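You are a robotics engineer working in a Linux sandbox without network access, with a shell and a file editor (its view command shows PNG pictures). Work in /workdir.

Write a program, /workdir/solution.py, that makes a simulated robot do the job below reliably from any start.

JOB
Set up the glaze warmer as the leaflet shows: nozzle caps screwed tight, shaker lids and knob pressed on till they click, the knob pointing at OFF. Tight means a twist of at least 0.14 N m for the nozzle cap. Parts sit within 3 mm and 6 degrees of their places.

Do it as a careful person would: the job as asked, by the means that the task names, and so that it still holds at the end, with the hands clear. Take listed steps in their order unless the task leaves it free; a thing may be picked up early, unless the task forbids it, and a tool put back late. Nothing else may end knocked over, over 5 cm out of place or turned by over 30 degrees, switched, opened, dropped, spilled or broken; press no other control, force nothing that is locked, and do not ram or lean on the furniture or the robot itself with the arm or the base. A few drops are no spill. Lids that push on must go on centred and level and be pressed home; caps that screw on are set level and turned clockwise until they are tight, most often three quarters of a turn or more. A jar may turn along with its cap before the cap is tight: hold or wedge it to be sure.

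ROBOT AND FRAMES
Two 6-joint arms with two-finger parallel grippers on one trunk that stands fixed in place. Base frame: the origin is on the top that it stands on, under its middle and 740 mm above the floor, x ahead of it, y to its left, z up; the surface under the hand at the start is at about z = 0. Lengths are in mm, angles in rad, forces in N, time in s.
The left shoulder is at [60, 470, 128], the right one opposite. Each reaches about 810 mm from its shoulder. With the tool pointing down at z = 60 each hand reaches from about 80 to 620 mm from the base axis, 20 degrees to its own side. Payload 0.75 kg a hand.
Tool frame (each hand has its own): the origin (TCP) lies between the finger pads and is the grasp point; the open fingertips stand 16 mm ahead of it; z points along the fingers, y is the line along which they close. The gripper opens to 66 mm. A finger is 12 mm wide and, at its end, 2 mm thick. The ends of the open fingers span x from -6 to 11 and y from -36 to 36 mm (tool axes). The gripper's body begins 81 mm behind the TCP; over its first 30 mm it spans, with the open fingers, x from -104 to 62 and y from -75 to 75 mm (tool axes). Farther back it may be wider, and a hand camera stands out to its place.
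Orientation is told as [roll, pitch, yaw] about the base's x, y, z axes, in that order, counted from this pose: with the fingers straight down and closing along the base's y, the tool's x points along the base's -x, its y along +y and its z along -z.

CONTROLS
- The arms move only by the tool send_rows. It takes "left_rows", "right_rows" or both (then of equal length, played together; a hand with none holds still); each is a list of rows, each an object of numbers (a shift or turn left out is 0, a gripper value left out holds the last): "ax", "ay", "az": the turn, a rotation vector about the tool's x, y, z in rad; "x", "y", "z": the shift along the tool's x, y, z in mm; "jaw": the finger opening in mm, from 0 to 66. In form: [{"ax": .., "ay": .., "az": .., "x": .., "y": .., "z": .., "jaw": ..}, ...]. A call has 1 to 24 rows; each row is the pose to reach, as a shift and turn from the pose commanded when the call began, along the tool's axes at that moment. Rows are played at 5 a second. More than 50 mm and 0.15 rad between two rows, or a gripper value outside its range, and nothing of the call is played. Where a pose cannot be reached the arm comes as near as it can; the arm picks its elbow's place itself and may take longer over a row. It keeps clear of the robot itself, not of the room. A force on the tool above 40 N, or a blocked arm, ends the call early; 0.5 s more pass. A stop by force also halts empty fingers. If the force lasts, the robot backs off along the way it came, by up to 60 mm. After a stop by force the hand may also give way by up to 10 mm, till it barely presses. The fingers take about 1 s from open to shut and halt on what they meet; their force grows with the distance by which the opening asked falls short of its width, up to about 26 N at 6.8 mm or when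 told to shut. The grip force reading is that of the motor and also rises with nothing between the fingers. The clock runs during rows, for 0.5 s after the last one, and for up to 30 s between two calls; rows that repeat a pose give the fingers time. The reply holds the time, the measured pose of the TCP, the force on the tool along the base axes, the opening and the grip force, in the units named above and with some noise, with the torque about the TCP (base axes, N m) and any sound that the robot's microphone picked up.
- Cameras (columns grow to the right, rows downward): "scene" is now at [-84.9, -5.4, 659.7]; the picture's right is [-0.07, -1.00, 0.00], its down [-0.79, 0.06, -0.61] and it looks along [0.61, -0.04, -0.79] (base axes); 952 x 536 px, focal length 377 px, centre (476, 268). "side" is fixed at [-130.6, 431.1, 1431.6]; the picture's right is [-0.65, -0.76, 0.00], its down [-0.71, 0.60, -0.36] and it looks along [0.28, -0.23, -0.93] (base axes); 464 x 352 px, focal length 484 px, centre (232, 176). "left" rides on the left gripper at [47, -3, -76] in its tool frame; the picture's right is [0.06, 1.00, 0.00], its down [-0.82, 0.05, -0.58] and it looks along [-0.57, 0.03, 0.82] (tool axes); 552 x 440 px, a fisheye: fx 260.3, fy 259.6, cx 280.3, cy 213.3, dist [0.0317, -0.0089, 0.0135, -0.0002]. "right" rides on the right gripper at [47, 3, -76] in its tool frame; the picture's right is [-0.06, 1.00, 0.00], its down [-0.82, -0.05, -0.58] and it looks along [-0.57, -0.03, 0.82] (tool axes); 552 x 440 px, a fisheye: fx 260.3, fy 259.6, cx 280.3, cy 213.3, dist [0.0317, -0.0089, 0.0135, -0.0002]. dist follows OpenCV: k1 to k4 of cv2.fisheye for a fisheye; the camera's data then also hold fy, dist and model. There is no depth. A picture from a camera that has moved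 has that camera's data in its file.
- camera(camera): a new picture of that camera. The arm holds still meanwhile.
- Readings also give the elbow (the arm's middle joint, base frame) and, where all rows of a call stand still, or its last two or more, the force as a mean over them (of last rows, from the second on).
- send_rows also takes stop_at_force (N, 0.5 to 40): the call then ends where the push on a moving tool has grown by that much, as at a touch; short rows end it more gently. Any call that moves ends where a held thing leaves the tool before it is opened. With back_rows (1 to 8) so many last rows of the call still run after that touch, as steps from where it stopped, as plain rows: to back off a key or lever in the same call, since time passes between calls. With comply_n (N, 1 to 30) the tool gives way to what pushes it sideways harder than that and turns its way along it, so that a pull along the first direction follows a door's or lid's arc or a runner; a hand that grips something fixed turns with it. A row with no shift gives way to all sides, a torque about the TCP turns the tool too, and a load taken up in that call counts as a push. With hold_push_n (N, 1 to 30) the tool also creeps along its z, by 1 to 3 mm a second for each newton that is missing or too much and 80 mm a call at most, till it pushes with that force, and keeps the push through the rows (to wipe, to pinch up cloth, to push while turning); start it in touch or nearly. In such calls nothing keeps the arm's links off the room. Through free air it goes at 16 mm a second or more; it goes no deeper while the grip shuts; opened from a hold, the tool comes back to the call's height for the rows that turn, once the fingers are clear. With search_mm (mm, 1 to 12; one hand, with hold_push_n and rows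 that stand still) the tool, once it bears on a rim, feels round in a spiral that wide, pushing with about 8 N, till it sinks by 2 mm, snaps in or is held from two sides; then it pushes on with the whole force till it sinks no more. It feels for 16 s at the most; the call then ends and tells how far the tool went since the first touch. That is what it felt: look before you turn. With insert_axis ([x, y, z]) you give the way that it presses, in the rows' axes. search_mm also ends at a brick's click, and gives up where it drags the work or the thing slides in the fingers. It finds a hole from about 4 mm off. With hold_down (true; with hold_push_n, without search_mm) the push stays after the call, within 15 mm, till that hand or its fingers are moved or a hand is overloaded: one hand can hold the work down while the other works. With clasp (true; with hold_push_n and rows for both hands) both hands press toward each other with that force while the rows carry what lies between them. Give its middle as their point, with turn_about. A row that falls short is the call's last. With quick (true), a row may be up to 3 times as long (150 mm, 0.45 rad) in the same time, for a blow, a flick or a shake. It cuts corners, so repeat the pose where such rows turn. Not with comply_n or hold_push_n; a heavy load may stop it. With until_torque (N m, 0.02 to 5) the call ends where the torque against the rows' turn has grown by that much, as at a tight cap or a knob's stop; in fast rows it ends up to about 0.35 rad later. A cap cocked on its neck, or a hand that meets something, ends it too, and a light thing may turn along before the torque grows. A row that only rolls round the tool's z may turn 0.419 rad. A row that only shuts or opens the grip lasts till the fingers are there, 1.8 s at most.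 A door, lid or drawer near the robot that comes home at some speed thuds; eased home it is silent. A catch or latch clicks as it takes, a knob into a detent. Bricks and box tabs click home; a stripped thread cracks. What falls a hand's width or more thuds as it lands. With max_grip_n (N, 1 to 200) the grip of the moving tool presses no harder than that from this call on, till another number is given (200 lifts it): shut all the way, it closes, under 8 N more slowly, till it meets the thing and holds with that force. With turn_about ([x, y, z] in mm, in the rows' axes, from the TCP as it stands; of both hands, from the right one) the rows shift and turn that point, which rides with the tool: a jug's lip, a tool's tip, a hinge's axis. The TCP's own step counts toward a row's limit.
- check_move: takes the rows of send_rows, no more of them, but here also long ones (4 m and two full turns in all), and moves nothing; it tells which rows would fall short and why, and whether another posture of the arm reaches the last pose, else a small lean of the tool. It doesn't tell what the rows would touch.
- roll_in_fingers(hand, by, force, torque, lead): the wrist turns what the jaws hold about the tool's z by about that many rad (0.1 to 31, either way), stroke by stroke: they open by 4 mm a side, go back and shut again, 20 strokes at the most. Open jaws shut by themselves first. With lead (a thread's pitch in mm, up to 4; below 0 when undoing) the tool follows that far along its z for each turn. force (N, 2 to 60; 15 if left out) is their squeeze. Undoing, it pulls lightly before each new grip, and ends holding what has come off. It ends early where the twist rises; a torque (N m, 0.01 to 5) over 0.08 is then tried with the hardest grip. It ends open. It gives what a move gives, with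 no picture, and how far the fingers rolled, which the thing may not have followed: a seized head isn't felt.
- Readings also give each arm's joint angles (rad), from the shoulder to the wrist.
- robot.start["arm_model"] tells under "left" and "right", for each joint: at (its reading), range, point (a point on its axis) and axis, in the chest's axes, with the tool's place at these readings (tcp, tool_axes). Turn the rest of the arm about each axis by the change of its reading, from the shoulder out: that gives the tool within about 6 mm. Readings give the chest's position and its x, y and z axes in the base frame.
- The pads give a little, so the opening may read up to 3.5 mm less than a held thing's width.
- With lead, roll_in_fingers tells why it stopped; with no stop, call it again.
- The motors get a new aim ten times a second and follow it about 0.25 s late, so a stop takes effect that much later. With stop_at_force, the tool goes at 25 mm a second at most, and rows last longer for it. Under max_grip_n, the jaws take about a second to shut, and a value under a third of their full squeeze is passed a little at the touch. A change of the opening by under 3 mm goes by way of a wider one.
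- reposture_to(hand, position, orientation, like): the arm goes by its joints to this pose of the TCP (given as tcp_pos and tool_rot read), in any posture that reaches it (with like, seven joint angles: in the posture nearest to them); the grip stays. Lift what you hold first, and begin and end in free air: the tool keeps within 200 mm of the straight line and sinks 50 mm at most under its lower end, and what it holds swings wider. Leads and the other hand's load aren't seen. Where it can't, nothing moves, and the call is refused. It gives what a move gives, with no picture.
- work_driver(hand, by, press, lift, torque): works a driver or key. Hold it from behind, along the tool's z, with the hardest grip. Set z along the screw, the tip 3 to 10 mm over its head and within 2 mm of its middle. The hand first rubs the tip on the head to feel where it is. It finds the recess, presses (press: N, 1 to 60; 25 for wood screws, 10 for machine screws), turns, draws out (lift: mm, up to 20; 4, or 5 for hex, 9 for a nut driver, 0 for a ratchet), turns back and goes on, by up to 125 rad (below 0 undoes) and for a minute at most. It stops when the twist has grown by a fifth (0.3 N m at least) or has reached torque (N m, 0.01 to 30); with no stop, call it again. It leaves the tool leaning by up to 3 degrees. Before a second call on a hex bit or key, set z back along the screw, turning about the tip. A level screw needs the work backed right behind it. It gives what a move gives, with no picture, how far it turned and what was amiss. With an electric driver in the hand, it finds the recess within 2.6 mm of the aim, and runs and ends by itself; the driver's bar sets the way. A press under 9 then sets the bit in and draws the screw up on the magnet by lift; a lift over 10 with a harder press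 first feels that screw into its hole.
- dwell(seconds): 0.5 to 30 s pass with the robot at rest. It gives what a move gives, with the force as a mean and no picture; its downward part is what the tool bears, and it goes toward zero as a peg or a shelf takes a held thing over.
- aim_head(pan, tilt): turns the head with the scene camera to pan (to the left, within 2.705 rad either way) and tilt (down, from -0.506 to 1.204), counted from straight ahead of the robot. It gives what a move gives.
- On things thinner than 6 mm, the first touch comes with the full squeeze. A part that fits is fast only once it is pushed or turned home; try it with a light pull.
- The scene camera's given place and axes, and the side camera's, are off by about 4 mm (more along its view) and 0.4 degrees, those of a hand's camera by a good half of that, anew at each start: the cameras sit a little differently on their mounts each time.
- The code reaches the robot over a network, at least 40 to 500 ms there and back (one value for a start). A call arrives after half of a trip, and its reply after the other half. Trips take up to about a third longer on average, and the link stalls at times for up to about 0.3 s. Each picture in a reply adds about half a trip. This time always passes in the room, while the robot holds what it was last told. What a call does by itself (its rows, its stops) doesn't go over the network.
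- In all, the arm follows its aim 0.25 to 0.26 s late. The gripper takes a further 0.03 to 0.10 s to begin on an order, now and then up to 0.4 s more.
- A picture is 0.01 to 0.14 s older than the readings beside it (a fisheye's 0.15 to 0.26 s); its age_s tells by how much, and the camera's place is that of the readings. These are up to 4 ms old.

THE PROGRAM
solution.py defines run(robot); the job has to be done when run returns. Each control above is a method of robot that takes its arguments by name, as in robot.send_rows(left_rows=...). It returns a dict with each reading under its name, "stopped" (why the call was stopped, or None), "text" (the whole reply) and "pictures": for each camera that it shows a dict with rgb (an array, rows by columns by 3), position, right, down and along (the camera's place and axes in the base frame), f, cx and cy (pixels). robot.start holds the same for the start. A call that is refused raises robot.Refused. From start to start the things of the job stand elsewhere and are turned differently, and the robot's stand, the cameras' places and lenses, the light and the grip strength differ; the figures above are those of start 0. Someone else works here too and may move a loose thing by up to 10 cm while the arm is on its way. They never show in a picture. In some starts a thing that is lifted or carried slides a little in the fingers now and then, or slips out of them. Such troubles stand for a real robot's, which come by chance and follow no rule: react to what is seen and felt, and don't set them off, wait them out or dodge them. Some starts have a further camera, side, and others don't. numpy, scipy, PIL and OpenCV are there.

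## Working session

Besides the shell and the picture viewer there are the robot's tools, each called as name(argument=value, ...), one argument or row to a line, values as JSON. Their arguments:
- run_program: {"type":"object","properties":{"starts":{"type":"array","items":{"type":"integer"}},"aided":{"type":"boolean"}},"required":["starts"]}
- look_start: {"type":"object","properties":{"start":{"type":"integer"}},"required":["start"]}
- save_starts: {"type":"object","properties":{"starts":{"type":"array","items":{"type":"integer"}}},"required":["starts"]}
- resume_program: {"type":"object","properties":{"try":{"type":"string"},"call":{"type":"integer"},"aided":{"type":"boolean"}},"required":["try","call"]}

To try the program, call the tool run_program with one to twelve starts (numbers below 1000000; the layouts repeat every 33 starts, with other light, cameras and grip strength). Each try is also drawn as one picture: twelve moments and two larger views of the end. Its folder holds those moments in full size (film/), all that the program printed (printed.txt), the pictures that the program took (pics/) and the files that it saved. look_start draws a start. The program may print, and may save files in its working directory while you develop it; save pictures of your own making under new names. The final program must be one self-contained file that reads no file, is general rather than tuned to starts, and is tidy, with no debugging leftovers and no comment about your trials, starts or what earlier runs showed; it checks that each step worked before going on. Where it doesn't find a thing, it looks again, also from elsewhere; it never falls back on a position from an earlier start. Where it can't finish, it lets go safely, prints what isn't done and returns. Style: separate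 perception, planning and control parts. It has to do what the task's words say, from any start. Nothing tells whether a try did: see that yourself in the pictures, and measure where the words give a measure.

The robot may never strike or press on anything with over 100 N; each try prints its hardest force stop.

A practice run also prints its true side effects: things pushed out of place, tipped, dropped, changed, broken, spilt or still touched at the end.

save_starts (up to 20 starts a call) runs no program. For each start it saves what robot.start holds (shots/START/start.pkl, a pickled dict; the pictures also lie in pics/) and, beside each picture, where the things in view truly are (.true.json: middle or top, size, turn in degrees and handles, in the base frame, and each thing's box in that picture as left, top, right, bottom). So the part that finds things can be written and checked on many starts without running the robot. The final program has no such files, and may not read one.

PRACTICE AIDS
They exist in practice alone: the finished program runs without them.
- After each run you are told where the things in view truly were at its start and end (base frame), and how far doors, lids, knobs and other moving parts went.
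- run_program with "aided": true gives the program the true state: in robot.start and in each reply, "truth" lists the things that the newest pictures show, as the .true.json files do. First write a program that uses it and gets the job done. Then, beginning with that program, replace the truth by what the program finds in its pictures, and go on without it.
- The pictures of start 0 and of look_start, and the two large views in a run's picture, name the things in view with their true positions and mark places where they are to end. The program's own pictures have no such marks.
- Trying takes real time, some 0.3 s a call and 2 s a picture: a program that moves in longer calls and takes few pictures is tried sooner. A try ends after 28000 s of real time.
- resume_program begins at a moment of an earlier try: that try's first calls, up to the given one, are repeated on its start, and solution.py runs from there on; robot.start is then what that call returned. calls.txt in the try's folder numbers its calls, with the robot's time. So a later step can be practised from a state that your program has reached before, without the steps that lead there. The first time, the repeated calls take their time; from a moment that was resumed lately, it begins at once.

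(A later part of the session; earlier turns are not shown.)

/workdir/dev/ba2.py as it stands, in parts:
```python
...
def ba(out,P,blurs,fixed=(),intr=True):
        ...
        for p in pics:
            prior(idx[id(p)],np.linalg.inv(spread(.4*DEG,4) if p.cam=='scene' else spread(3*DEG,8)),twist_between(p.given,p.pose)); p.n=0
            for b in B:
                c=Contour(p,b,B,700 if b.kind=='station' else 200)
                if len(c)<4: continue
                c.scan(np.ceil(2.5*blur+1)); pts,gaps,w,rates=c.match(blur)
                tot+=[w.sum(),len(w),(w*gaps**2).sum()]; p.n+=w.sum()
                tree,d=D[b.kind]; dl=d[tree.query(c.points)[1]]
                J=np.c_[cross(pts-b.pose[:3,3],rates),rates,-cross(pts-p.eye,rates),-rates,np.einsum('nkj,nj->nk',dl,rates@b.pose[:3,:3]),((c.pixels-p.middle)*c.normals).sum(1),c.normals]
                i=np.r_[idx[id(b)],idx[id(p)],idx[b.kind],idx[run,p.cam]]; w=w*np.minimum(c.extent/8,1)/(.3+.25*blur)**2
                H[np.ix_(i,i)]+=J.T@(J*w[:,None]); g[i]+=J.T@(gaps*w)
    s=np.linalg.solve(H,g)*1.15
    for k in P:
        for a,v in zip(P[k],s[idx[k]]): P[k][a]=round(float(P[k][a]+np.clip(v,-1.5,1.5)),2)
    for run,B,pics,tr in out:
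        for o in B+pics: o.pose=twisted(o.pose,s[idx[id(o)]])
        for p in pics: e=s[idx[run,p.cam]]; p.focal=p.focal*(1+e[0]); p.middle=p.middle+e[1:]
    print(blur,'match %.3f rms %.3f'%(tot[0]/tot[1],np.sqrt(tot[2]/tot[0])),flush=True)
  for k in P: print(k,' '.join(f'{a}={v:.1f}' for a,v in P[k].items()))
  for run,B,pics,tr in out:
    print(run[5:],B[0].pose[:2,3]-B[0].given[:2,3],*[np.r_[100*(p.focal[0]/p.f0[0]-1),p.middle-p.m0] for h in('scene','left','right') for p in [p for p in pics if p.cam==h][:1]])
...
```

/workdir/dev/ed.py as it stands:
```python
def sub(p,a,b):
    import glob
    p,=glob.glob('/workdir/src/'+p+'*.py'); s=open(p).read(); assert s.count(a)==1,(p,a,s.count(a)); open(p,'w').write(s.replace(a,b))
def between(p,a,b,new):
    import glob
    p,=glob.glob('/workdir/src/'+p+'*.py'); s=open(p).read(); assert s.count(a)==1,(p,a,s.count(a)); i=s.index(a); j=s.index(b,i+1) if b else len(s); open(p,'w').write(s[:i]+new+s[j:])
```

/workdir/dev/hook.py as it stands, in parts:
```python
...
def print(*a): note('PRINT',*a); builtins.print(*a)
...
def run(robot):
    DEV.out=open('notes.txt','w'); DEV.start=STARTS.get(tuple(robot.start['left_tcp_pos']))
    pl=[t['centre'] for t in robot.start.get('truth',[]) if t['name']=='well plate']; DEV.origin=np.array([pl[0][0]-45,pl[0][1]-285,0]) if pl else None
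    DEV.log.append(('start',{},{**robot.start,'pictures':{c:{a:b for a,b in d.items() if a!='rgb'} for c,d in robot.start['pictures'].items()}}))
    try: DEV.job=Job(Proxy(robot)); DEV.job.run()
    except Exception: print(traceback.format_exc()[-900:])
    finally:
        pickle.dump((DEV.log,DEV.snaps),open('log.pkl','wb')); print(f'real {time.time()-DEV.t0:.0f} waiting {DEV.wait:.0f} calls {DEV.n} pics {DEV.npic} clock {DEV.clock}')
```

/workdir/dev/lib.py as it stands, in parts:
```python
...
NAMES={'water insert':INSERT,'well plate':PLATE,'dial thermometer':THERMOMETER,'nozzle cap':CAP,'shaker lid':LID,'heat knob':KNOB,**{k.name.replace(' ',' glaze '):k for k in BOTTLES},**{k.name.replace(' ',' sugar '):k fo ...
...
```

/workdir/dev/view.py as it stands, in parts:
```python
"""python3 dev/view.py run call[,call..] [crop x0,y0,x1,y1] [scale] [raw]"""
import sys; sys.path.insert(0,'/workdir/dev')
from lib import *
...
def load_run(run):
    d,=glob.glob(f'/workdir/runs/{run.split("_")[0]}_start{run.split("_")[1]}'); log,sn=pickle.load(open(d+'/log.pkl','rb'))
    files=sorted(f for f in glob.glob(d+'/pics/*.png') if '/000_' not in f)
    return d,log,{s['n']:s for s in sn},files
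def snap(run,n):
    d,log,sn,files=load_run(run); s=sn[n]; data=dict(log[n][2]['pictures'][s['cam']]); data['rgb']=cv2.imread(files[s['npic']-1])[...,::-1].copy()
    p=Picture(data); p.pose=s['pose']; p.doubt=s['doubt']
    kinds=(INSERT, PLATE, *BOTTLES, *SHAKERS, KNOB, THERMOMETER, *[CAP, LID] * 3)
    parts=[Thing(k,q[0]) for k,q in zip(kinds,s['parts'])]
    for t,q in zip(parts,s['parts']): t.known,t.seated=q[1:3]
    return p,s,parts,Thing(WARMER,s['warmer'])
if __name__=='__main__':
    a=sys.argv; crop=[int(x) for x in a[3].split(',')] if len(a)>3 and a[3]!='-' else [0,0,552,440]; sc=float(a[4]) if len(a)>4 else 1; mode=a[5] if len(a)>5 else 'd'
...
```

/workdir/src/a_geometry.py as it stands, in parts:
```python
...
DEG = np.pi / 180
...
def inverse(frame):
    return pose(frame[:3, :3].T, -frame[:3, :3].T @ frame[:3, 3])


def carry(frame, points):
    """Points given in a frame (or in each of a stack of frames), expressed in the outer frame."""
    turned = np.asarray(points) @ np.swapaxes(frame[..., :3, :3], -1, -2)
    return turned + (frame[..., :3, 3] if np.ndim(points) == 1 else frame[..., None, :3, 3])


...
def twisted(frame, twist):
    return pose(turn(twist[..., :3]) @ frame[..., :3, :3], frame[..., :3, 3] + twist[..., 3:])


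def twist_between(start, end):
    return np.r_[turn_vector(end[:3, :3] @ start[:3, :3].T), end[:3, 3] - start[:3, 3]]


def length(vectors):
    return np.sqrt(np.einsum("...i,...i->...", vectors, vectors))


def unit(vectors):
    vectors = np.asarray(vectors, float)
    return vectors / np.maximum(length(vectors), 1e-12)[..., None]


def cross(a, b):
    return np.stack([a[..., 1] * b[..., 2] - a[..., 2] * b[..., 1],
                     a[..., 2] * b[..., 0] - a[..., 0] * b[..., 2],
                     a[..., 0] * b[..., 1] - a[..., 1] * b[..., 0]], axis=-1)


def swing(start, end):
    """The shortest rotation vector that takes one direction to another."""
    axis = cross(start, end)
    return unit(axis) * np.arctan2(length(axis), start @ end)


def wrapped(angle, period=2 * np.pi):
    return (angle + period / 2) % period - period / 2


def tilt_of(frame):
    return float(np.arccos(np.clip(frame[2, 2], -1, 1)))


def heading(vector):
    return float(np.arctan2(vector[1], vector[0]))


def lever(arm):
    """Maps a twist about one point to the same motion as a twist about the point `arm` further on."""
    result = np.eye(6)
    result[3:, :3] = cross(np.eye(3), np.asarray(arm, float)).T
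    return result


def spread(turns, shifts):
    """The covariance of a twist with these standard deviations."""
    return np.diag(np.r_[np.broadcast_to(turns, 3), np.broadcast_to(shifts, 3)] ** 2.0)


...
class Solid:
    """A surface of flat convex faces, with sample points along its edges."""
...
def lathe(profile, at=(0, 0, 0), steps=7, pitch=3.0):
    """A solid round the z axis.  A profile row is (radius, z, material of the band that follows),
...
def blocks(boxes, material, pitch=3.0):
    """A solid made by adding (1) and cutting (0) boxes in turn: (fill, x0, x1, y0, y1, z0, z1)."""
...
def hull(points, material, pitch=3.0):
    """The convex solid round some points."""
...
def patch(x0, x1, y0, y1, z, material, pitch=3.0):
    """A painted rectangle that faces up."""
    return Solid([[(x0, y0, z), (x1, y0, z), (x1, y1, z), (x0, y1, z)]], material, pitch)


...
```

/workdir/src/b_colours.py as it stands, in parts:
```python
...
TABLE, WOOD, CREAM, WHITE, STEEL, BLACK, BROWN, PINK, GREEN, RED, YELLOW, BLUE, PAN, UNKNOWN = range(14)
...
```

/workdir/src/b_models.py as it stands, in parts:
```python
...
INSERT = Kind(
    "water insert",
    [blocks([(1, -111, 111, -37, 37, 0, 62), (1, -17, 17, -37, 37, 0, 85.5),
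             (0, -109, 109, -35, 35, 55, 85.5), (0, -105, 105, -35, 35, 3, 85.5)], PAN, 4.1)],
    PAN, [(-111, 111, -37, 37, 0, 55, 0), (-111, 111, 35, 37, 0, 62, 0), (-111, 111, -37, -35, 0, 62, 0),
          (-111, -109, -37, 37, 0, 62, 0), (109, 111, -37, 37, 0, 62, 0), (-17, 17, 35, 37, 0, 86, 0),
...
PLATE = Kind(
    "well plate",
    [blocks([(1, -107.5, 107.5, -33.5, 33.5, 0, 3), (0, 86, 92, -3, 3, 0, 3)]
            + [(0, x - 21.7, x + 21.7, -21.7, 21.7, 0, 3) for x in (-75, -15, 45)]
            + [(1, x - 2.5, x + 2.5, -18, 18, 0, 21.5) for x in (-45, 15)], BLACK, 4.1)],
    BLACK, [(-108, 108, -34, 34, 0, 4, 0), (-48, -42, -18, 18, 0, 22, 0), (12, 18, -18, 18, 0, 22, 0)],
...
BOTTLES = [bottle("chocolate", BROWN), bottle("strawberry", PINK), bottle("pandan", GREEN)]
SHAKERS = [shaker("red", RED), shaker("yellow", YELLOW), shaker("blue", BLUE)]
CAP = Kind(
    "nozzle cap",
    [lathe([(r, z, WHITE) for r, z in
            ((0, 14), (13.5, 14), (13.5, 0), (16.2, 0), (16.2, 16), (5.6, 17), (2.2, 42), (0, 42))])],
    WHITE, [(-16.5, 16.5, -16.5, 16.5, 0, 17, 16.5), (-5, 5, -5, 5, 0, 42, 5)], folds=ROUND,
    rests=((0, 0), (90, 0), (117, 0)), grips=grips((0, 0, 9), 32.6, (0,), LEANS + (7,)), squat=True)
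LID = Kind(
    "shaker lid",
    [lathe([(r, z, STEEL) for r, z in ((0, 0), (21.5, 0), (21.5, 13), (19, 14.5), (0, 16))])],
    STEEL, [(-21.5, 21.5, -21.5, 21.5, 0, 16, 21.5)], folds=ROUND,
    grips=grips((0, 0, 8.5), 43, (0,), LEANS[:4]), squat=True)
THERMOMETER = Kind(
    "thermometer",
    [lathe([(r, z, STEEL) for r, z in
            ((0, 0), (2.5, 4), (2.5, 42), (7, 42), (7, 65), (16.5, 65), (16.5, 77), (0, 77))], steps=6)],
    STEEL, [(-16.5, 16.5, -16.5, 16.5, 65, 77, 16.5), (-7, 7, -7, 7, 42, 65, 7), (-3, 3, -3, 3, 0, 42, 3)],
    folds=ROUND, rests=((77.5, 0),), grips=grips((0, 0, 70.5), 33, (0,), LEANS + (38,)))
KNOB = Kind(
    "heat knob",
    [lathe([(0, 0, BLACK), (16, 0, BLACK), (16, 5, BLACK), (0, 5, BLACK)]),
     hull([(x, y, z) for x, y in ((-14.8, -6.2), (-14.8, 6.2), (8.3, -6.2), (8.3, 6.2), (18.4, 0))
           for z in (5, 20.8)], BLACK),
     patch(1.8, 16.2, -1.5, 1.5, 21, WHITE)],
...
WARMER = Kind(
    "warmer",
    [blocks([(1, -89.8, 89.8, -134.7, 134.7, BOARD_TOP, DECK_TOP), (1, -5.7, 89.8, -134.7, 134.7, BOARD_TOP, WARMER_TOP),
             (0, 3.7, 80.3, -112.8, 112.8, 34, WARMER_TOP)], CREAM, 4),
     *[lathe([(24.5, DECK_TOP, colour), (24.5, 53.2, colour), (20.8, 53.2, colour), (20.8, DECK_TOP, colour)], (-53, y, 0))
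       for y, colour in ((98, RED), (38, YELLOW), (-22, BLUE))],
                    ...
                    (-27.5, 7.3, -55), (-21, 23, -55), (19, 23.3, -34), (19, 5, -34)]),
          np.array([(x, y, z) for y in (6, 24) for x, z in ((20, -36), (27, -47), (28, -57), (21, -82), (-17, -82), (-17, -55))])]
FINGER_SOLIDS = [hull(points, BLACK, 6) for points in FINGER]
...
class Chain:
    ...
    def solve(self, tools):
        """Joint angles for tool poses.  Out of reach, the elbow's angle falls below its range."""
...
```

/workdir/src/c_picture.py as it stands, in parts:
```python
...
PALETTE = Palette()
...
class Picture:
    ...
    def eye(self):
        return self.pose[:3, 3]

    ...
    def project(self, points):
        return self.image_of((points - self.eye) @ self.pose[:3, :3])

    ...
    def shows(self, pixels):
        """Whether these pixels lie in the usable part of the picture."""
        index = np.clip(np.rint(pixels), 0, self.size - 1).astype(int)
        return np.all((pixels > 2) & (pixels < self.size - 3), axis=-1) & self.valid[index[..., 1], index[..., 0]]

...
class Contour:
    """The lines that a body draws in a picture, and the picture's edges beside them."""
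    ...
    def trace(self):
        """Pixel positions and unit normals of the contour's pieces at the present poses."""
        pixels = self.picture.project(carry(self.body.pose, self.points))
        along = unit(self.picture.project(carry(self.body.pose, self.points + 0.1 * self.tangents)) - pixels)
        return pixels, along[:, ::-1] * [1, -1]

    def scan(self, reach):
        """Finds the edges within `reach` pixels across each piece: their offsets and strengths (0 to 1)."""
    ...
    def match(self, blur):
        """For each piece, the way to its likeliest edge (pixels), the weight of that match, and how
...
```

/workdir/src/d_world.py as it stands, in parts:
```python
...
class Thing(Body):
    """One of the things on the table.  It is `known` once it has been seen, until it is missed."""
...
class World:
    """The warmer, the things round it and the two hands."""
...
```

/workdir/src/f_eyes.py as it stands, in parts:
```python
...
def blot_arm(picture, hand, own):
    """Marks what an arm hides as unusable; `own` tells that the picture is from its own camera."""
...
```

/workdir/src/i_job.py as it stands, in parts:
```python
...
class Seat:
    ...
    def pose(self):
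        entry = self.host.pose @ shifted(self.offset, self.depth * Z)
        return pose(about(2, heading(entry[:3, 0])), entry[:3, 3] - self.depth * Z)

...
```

View /workdir/v/a.png

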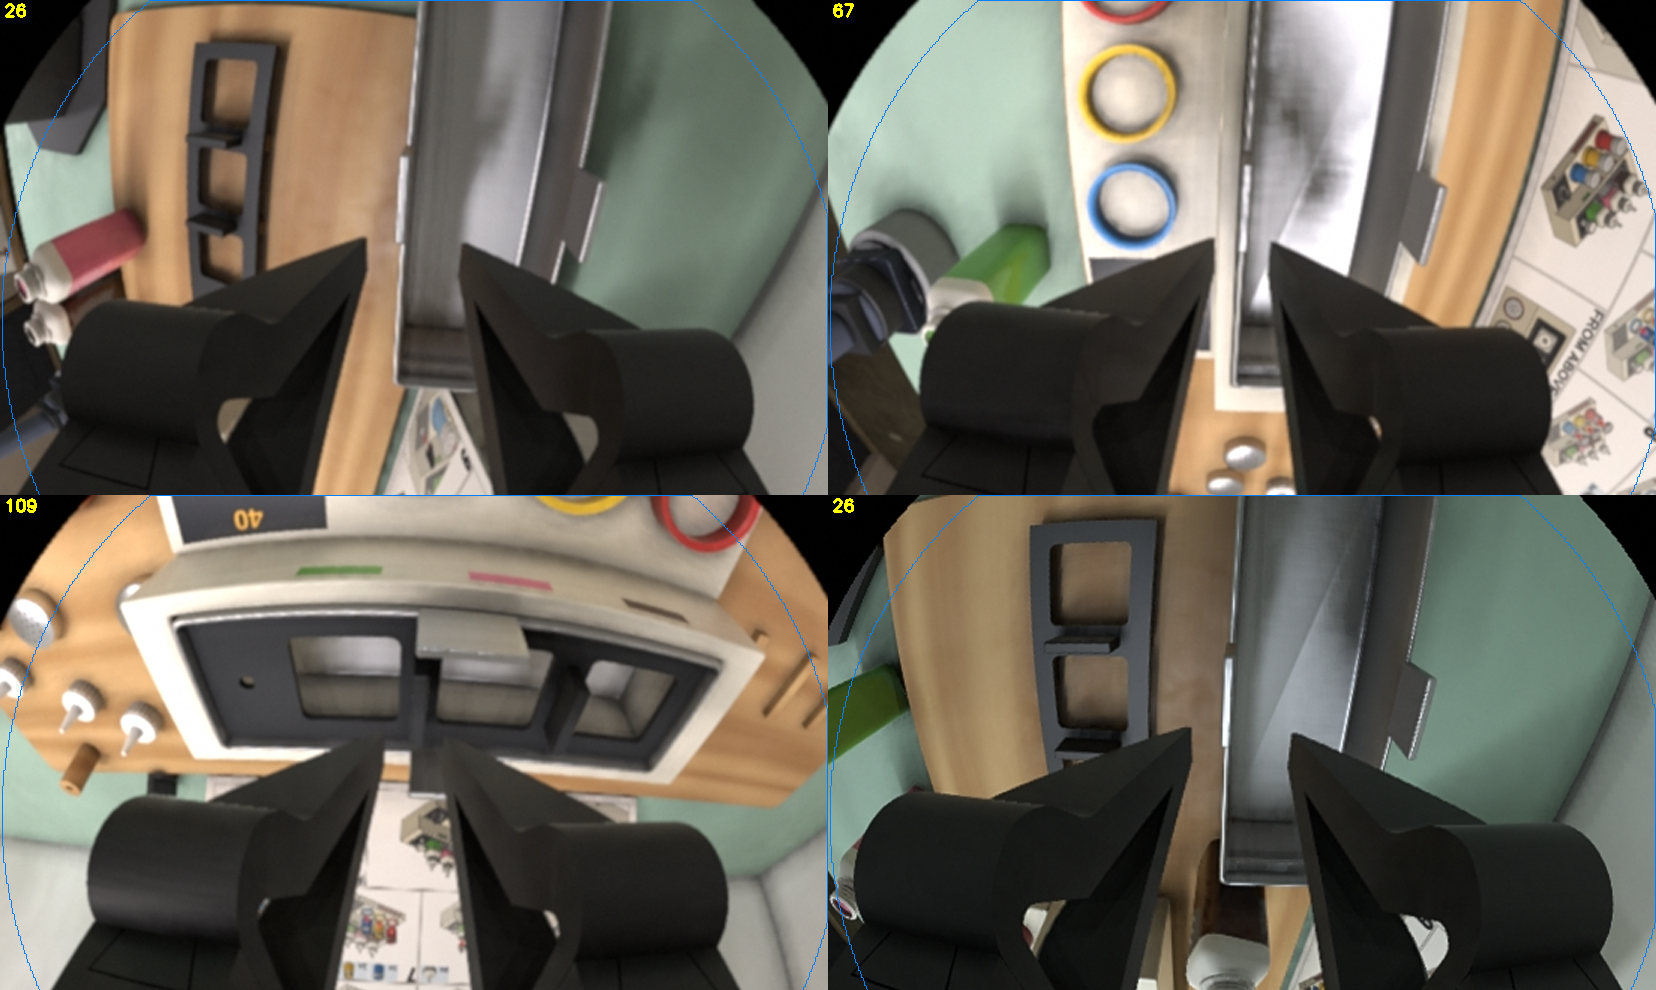

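```bash
cd /workdir; cat > dev/zoom.py <<'E'
"""python3 dev/zoom.py kindname n [d|r] [elev lo hi] : biggest views of a kind"""
import sys; sys.path.insert(0,'/workdir/dev')
from view import *
name,n,mode=sys.argv[1],int(sys.argv[2]),sys.argv[3]; lo,hi=map(float,sys.argv[4:6]); runs=sys.argv[6].split(',') if len(sys.argv)>6 else ['005_13','005_21','005_8']
kinds=(INSERT, PLATE, *BOTTLES, *SHAKERS, KNOB, THERMOMETER, *[CAP, LID] * 3); ims=[]
for name in name.split(','):
  c=[]
  for run in runs:
    d,log,sn,files=load_run(run); p0={}
    for k,s in sn.items():
        if s['cam'] not in p0: p0[s['cam']]=snap(run,k)[0]
        p=p0[s['cam']]; p.pose=s['pose']
        for i,(kind,q) in enumerate(zip(kinds,s['parts'])):
            if name in kind.name and q[1] and i!=s['load']:
                u=p.project(carry(q[0],kind.outside)); e=carry(inverse(q[0]),p.eye)-kind.centre; el=np.arcsin(unit(e)[2])/DEG
                if lo<=el<=hi and (p.shows(u)&(u[:,1]<200)).mean()>.9: c.append((length(e),run,k,i,u))
  c.sort(key=lambda x:x[0]); seen=[]
  for dist,run,k,i,u in c:
    if len(seen)>=n: break
    if any(r==run and j==i and abs(k-m)<30 for r,m,j in seen): continue
    seen.append((run,k,i)); p,s,parts,w=snap(run,k); m=(u.min(0)+u.max(0))/2; r=np.ptp(u,axis=0).max()/2+6; S=400; sc=S/2/r
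    for md in mode:
        im=cv2.warpAffine(p.rgb[...,::-1],np.array([[sc,0,S/2-sc*m[0]],[0,sc,S/2-sc*m[1]]]),(S,S),flags=cv2.INTER_CUBIC)
        if md=='d':
            for v in Contour(p,parts[i],[],2000).trace()[0]: cv2.circle(im,tuple(np.rint(((v-m)*sc+S/2)*16).astype(int)),14,(255,0,255),-1,cv2.LINE_AA,4)
        cv2.putText(im,f'{run}:{k}',(4,16),0,.5,(0,255,255),1); ims.append(im)
ims+=[ims[0]*0]*(-len(ims)%4); cv2.imwrite('/workdir/v/a.png',np.vstack([np.hstack(ims[i:i+4]) for i in range(0,len(ims),4)]))
E
OMP_NUM_THREADS=1 python3 dev/zoom.py "insert,bottle,w shaker,cap,lid,thermo" 2 r -30 50
```

```text
(no output)
```

View /workdir/v/a.png

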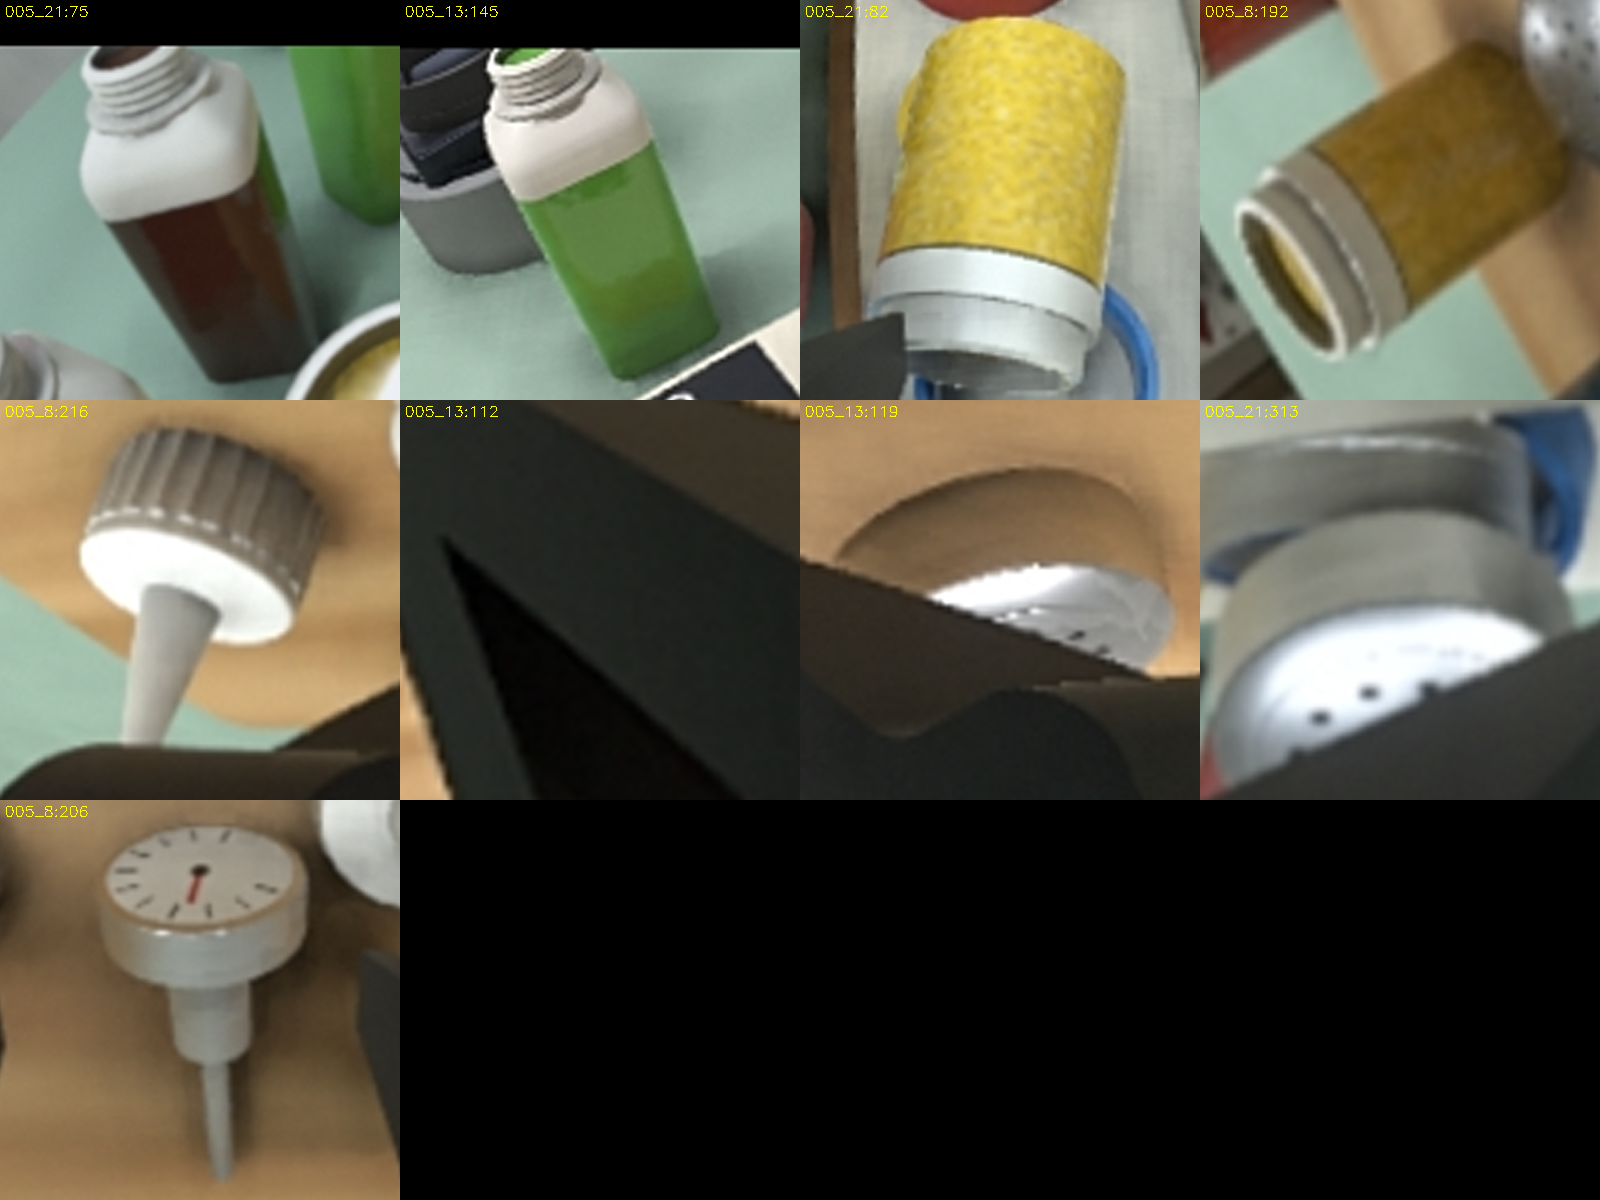

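```bash
cd /workdir; cat > dev/ba4.py <<'E'
import sys; sys.path.insert(0,'/workdir/dev')
from view import *
from scipy.spatial import cKDTree
import copy,os
P0=dict(
 warmer=dict(hx=90,hy=135,deck=42,step=-6,top=90,cx0=3.7,cx1=80.3,cy=112.8,floor=34,rx=-53,ry=38,rp=60,ri=20.8,ro=24.5,rz=53.2,dx0=-86,dx1=-10,dy0=-127,dy1=-57,kx=-44,ky=-92,kr=8,kz=45,sr=2.5,sz=55,bx=50,by=0,bhx=154.6,bhy=419.6,px=170,py=-330,pr=12,pz=58,lw=13,l0=58,l1=66),
 insert=dict(hx=111,hy=37,h=62,tab=17,H=86,wall=2,ledge=4,lz=52,fl=4,t0=34,t1=38,lip=.6,lh=2.5),
 plate=dict(hx=107.5,hy=33.5,t=4,H=22,w0=-75,wp=60,wh=21.7,wr=5,fin=2.5,fy=18,hole=90,hr=3),
 bottle=dict(h=21,r=9,z1=82.2,z2=93,h3=19.5,z3=99,r4=15.8,z4=102.3,rf=16.3,zf=104.2,rn=12.2,H=118,ri=9.1,zi=115.5),
 shaker=dict(r=20,z1=43.2,z2=52,rn=18,H=60,ri=16,zi=43),
 cap=dict(r=16.3,h=14.5,rt=15.3,h2=16.5,rn=5.6,r2=2.2,H=42,ri=13.5),
 lid=dict(r=21.5,h=12,r2=17.5,h2=14.5,H=16),
 thermometer=dict(r0=1.2,rs=2.5,z1=42,r1=7,z2=65,r2=16.5,H=77),
 knob=dict(r=16,h=5,w=6.2,x0=-14.8,x1=8.3,x2=18.4,H=21,l0=1.8,l1=16.2,lw=1.5))
FIXED={(k,'H') for k in P0}|{('warmer','floor')}
def build(n,p,col=None):
    p=type('P',(),p)
    if n=='warmer':
        return [blocks([(1,-p.hx,p.hx,-p.hy,p.hy,12,p.deck),(1,p.step,p.hx,-p.hy,p.hy,12,p.top),(0,p.cx0,p.cx1,-p.cy,p.cy,p.floor,p.top)],CREAM,4.1),
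          *[lathe([(p.ro,p.deck,c),(p.ro,p.rz,c),(p.ri,p.rz,c),(p.ri,p.deck,c)],(p.rx,p.ry+k*p.rp,0)) for k,c in((1,RED),(0,YELLOW),(-1,BLUE))],
          *[Solid([[(p.step-.2,y+a,z) for a,z in((p.lw,p.l0),(-p.lw,p.l0),(-p.lw,p.l1),(p.lw,p.l1))]],c) for y,c in((75,BROWN),(15,PINK),(-45,GREEN))],
          patch(p.dx0,p.dx1,p.dy0,p.dy1,p.deck+.4,BLACK),
          lathe([(p.kr,p.deck,STEEL),(p.kr,p.kz,STEEL),(p.sr,p.kz,STEEL),(p.sr,p.sz,STEEL),(0,p.sz,STEEL)],(p.kx,p.ky,0),4),
          lathe([(10,0,WOOD,p.bhx-10,p.bhy-10),(10,12,WOOD,p.bhx-10,p.bhy-10),(0,12,WOOD)],(p.bx,p.by,0),3,7.3),
          lathe([(p.pr,12,WOOD),(p.pr,p.pz,WOOD),(3.5,p.pz,BLACK),(0,p.pz,BLACK)],(p.px,p.py,0),5)]
    if n=='insert':
        a,b=p.hx-p.wall,p.hy-p.wall
        return [blocks([(1,-p.hx,p.hx,-p.hy,p.hy,0,p.h),(1,-p.hx-p.lip,p.hx+p.lip,-p.hy-p.lip,p.hy+p.lip,p.h-p.lh,p.h),(0,-a,a,-b,b,p.lz,p.H),(0,-a+p.ledge,a-p.ledge,-b,b,p.fl,p.H)],PAN,4.1),
                blocks([(1,-p.tab,p.tab,-p.t1,p.t1,p.h,p.H),(0,-p.tab,p.tab,-p.t0,p.t0,p.h,p.H)],PAN,4.1)]
    if n=='plate':
        return [blocks([(1,-p.hx,p.hx,-p.hy,p.hy,0,p.t),(0,p.hole-p.hr,p.hole+p.hr,-p.hr,p.hr,0,p.t)]+[(0,p.w0+k*p.wp-p.wh,p.w0+k*p.wp+p.wh,-p.wh,p.wh,0,p.t) for k in range(3)]+[(1,p.w0+k*p.wp-p.fin,p.w0+k*p.wp+p.fin,-p.fy,p.fy,0,p.H) for k in (.5,1.5)],BLACK,4.1)]
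    if n=='bottle':
        f=(p.h-p.r,)*2
        return [lathe([(0,0,col),(p.r,0,col,*f),(p.r,p.z1,WHITE,*f),(p.r,p.z2,WHITE,*f),(11,p.z3,WHITE,p.h3-11,p.h3-11),(p.r4,p.z4,WHITE),(p.rf,p.zf,WHITE),(p.rn,p.zf,WHITE),(p.rn,p.H,WHITE),(p.ri,p.H,WHITE),(p.ri,p.zi,col),(0,p.zi,col)],steps=6)]
    if n=='shaker':
        return [lathe([(0,0,col),(p.r,0,col),(p.r,p.z1,WHITE),(p.r,p.z2,WHITE),(p.rn,p.z2,WHITE),(p.rn,p.H,WHITE),(p.ri,p.H,WHITE),(p.ri,p.zi,col),(0,p.zi,col)],steps=8)]
    if n=='cap':
        return [lathe([(0,14,WHITE),(p.ri,14,WHITE),(p.ri,0,WHITE),(p.r,0,WHITE),(p.r,p.h,WHITE),(p.rt,p.h2,WHITE),(p.rn,p.h2+.3,WHITE),(p.r2,p.H,WHITE),(0,p.H,WHITE)])]
    if n=='lid':
        return [lathe([(0,0,STEEL),(p.r,0,STEEL),(p.r,p.h,STEEL),(p.r2,p.h2,STEEL),(0,p.H,STEEL)],steps=8)]
    if n=='thermometer':
        return [lathe([(0,0,STEEL),(p.r0,0,STEEL),(p.rs,12,STEEL),(p.rs,p.z1,STEEL),(p.r1,p.z1,STEEL),(p.r1,p.z2,STEEL),(p.r2,p.z2,STEEL),(p.r2,p.H,STEEL),(0,p.H,STEEL)],steps=6)]
    if n=='knob':
        return [lathe([(0,0,BLACK),(p.r,0,BLACK),(p.r,p.h,BLACK),(0,p.h,BLACK)]),
          hull([(x,y,z) for x,y in((p.x0,-p.w),(p.x0,p.w),(p.x1,-p.w),(p.x1,p.w),(p.x2,0)) for z in(p.h,p.H)],BLACK),
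          patch(p.l0,p.l1,-p.lw,p.lw,p.H+.2,WHITE)]
def gather(spec):
    out=[]
    for run,calls in spec:
        d,log,sn,files=load_run(run); st=log[0][2]; W=World(st)
        pl=[t['centre'] for t in st['truth'] if t['name']=='well plate'][0]; org=np.array([pl[0]-45,pl[1]-285,0]); B={}; pics=[]; w0=Thing(WARMER,np.eye(4)); w0.key='warmer'; w0.t=None; B[0]=w0; last=None
        for k in sn:
            if not calls(k) or (last is not None and length(sn[k]['pose'][:3,3]-last)<3 and k%2): continue
            last=sn[k]['pose'][:3,3]; p,s,parts,w=snap(run,k); h=[x for x in W.hands if x.name==s['cam']][0]; h.joints,h.gap,h.mount=s['joints'],s['gap'],s['mount']; blot_arm(p,h,True)
            back=inverse(w.pose); p.pose=back@p.pose; p.B=[w0]; p.k=k; p.run=run; p.load=None; p.mount=s['mount']
            for i,t in enumerate(parts):
                t.pose=back@t.pose
                c=[x for x in log[k][2]['truth'] if NAMES.get(x['name']) is t.kind and length(np.subtract(x['centre'],org)-t.centre)<9]
                if not t.known or not c or length(t.centre-p.eye)>260: continue
                x=c[0]; key=(i,*x['centre'],x['yaw'],x['tilt'],k*(i==s['load']))
                if key not in B: B[key]=t; t.key=t.kind.name.split()[-1]; t.t=(np.subtract(x['centre'],org),x['yaw'],x['tilt'],i==s['load'] or t.seated)
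                p.B.append(B[key])
                if i==s['load']: p.load=B[key]
            if s['load'] is None or p.load: p.contrast=p.contrast; pics.append(p)
        out.append((run,list(B.values()),pics))
    return out
def ba(out,P,blurs,Pi):
  from scipy.linalg import solve
  idx={}; n=0
  for k in P: idx[k]=np.arange(n,n+len(P[k])); n+=len(P[k])
  for run,B,pics in out:
    for o in B+pics:
        idx[id(o)]=np.arange(n,n+6); n+=6
        if not hasattr(o,'given'): o.given=o.pose
  for blur in blurs:
    D={}
    for k in P:
        def feat(p):
            S=build(k,p,0); t=unit(np.vstack([s.spans for s in S])); return np.c_[np.vstack([s.points for s in S]),3*abs(t),1.*np.vstack([s.sides.sum(1) for s in S])]
        f=feat(P[k]); d=[]
        for a in P[k]:
            for eps in (.05,-.05):
                g=feat({**P[k],a:P[k][a]+eps})
                if len(g)==len(f): break
            dd=(g[cKDTree(g).query(f)[1],:3]-f[:,:3])/eps; dd[length(dd)>4]=0; d.append(dd)
        D[k]=cKDTree(f[:,:3]),np.stack(d,1)
    H=np.zeros((n,n)); g=np.zeros(n); cache={}; tot=np.zeros(3)
    def prior(i,info,e): H[np.ix_(i,i)]+=info; g[i]-=info@e
    def row(i,J,e,sd): J=np.atleast_2d(J)/sd; H[np.ix_(i,i)]+=J.T@J; g[i]-=J.T@np.atleast_1d(e)/sd
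    for k in P: prior(idx[k],np.diag([1e5 if (k,a) in FIXED else 1 for a in P[k]]),np.array([P[k][a]-Pi[k][a] for a in P[k]]))
    for run,B,pics in out:
        for b in B:
            if b.kind not in cache: cache[b.kind]=build(b.key,P[b.key],b.kind.colour)
            b.solids=cache[b.kind]; i=idx[id(b)]
            prior(i,np.linalg.inv(spread(1e-5,.01) if b.t is None else spread(8*DEG,10)),twist_between(b.given,b.pose))
            if b.t:
                c,yaw,tilt,free=b.t; m=carry(b.pose,[1.5*(b.kind is KNOB),0,P[b.key]['H']/2]); row(i,lever(m-b.pose[:3,3])[3:],m-c,.3 if b.kind is not KNOB else 1); up=b.pose[:3,2]
                if tilt==0:
                    row(i,np.eye(6)[:2],swing(Z,up)[:2],(.25 if free else .02)*DEG)
                    if not free: row(i,np.eye(6)[5],wrapped(b.pose[2,3],12),.05)
                else: row(i,np.r_[unit(cross(Z,up)),0,0,0],tilt_of(b.pose)-tilt*DEG,.3*DEG)
                if b.kind.folds<9 and tilt<5: row(i,np.eye(6)[2],wrapped(heading(b.pose[:3,0])-yaw*DEG,np.pi/2),.3*DEG)
        for p in pics:
            prior(idx[id(p)],np.linalg.inv(spread(2*DEG,5)),twist_between(p.given,p.pose))
            for b in p.B:
                c=Contour(p,b,p.B,600 if b.t is None else 250)
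                if len(c)<4: continue
                c.scan(np.ceil(2.5*blur+1)); pts,gaps,w,rates=c.match(blur)
                tot+=[w.sum(),len(w),(w*gaps**2).sum()]
                tree,d=D[b.key]; dl=d[tree.query(c.points)[1]]
                J=np.c_[cross(pts-b.pose[:3,3],rates),rates,-cross(pts-p.eye,rates),-rates,np.einsum('nkj,nj->nk',dl,rates@b.pose[:3,:3])]
                i=np.r_[idx[id(b)],idx[id(p)],idx[b.key]]; w=w*np.minimum(c.extent/8,1)/(.3+.25*blur)**2*.4
                H[np.ix_(i,i)]+=J.T@(J*w[:,None]); g[i]+=J.T@(gaps*w)
    s=solve(H,g,assume_a='pos')*1.2
    for k in P:
        for a,v in zip(P[k],s[idx[k]]): P[k][a]=round(float(P[k][a]+np.clip(v,-1.,1.)),2)
    for run,B,pics in out:
        for o in B+pics: o.pose=twisted(o.pose,s[idx[id(o)]])
  print(blur,n,'match %.3f rms %.3f'%(tot[0]/tot[1],np.sqrt(tot[2]/tot[0])),flush=True)
  for k in P: print(k,' '.join(f'{a}={v:.1f}' for a,v in P[k].items()))
def show(out,items,S=400):
    ims=[]
    for run,k,name in items:
        p=min([p for r,B,pics in out if r==run for p in pics],key=lambda p:abs(p.k-k)); b=min([b for b in p.B if name in b.kind.name],key=lambda b:length(b.centre-p.eye))
        u=Contour(p,b,p.B,2000).trace()[0]; m=(u.min(0)+u.max(0))/2; sc=S/2/(np.ptp(u,axis=0).max()/2+6)
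        im=cv2.warpAffine(p.rgb[...,::-1],np.array([[sc,0,S/2-sc*m[0]],[0,sc,S/2-sc*m[1]]]),(S,S),flags=cv2.INTER_CUBIC)
        for v in u: cv2.circle(im,tuple(np.rint(((v-m)*sc+S/2)*16).astype(int)),14,(255,0,255),-1,cv2.LINE_AA,4)
        ims.append(im)
    w=1680//S; ims+=[ims[0]*0]*(-len(ims)%w); cv2.imwrite('/workdir/v/a.png',np.vstack([np.hstack(ims[i:i+w]) for i in range(0,len(ims),w)]))
SPEC=[('005_13',lambda k:True),('005_21',lambda k:k<67 or 87<k<165),('005_8',lambda k:k<66 or 128<k<136 or 190<k<230)]
if __name__=='__main__':
    PALETTE.plausible[:]=np.maximum(PALETTE.plausible,.6)
    out=gather(SPEC); P=copy.deepcopy(P0); print([len(p) for _,_,p in out])
    ba(out,P,(3,3,2.5,2.5,2,2,2,1.5,1.5,1.5,1.2,1.2,1,1,1,1),P0)
    pickle.dump((P,{(r,p.k):(p.pose,[(b.kind.name,b.pose,b is p.load) for b in p.B]) for r,B,pics in out for p in pics}),open('dev/ba4.pkl','wb'))
    show(out,[('005_13',56,'insert'),('005_13',109,'insert'),('005_13',109,'warmer'),('005_13',184,'pandan'),('005_13',239,'cap'),('005_13',133,'thermo'),('005_21',116,'blue'),('005_21',156,'lid'),('005_13',93,'plate')],540)
E
python3 - <<'E'
import sys; sys.path.insert(0,'dev')
from ed import *
sub('b_models',"for y in (6, 24) for x, z in ((20, -36), (27, -47), (28, -57), (21, -82), (-17, -82), (-17, -55))","for y in (6, 24) for x, z in ((20, -36), (27, -47), (28, -57), (21, -82), (-17, -82), (-17, -55))")
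E
time OMP_NUM_THREADS=2 python3 dev/ba4.py
```

```text
[61, 29, 28]
1 1576 match 0.738 rms 0.535
warmer hx=89.5 hy=133.9 deck=43.5 step=-5.2 top=91.5 cx0=3.6 cx1=81.1 cy=113.0 floor=34.0 rx=-53.1 ry=38.2 rp=60.0 ri=20.8 ro=24.5 rz=54.9 dx0=-85.8 dx1=-9.7 dy0=-126.3 dy1=-57.0 kx=-43.9 ky=-91.7 kr=7.8 kz=45.8 sr=2.5 sz=56.4 bx=50.1 by=1.3 bhx=154.6 bhy=420.6 px=170.2 py=-329.8 pr=11.9 pz=58.1 lw=12.7 l0=54.5 l1=55.4
insert hx=110.3 hy=35.4 h=60.5 tab=16.7 H=86.0 wall=-1.0 ledge=1.0 lz=50.7 fl=0.2 t0=34.7 t1=37.6 lip=0.6 lh=2.5
plate hx=107.4 hy=33.1 t=3.5 H=22.0 w0=-74.7 wp=59.6 wh=21.6 wr=5.0 fin=2.5 fy=17.5 hole=88.5 hr=3.0
bottle h=20.8 r=9.2 z1=83.3 z2=92.8 h3=19.4 z3=98.0 r4=15.5 z4=105.9 rf=15.5 zf=105.8 rn=11.1 H=118.0 ri=9.5 zi=114.0
shaker r=19.9 z1=44.6 z2=51.5 rn=17.7 H=60.0 ri=15.9 zi=41.3
cap r=16.0 h=14.7 rt=15.9 h2=15.9 rn=5.9 r2=2.0 H=42.0 ri=13.5
lid r=21.5 h=13.1 r2=17.5 h2=15.7 H=16.0
thermometer r0=1.3 rs=2.4 z1=42.2 r1=6.9 z2=66.3 r2=15.9 H=77.0
knob r=15.9 h=5.2 w=6.0 x0=-15.1 x1=8.8 x2=18.4 H=21.0 l0=1.5 l1=16.0 lw=1.7
real	2m10.233s
user	2m30.783s
sys	0m0.851s
```

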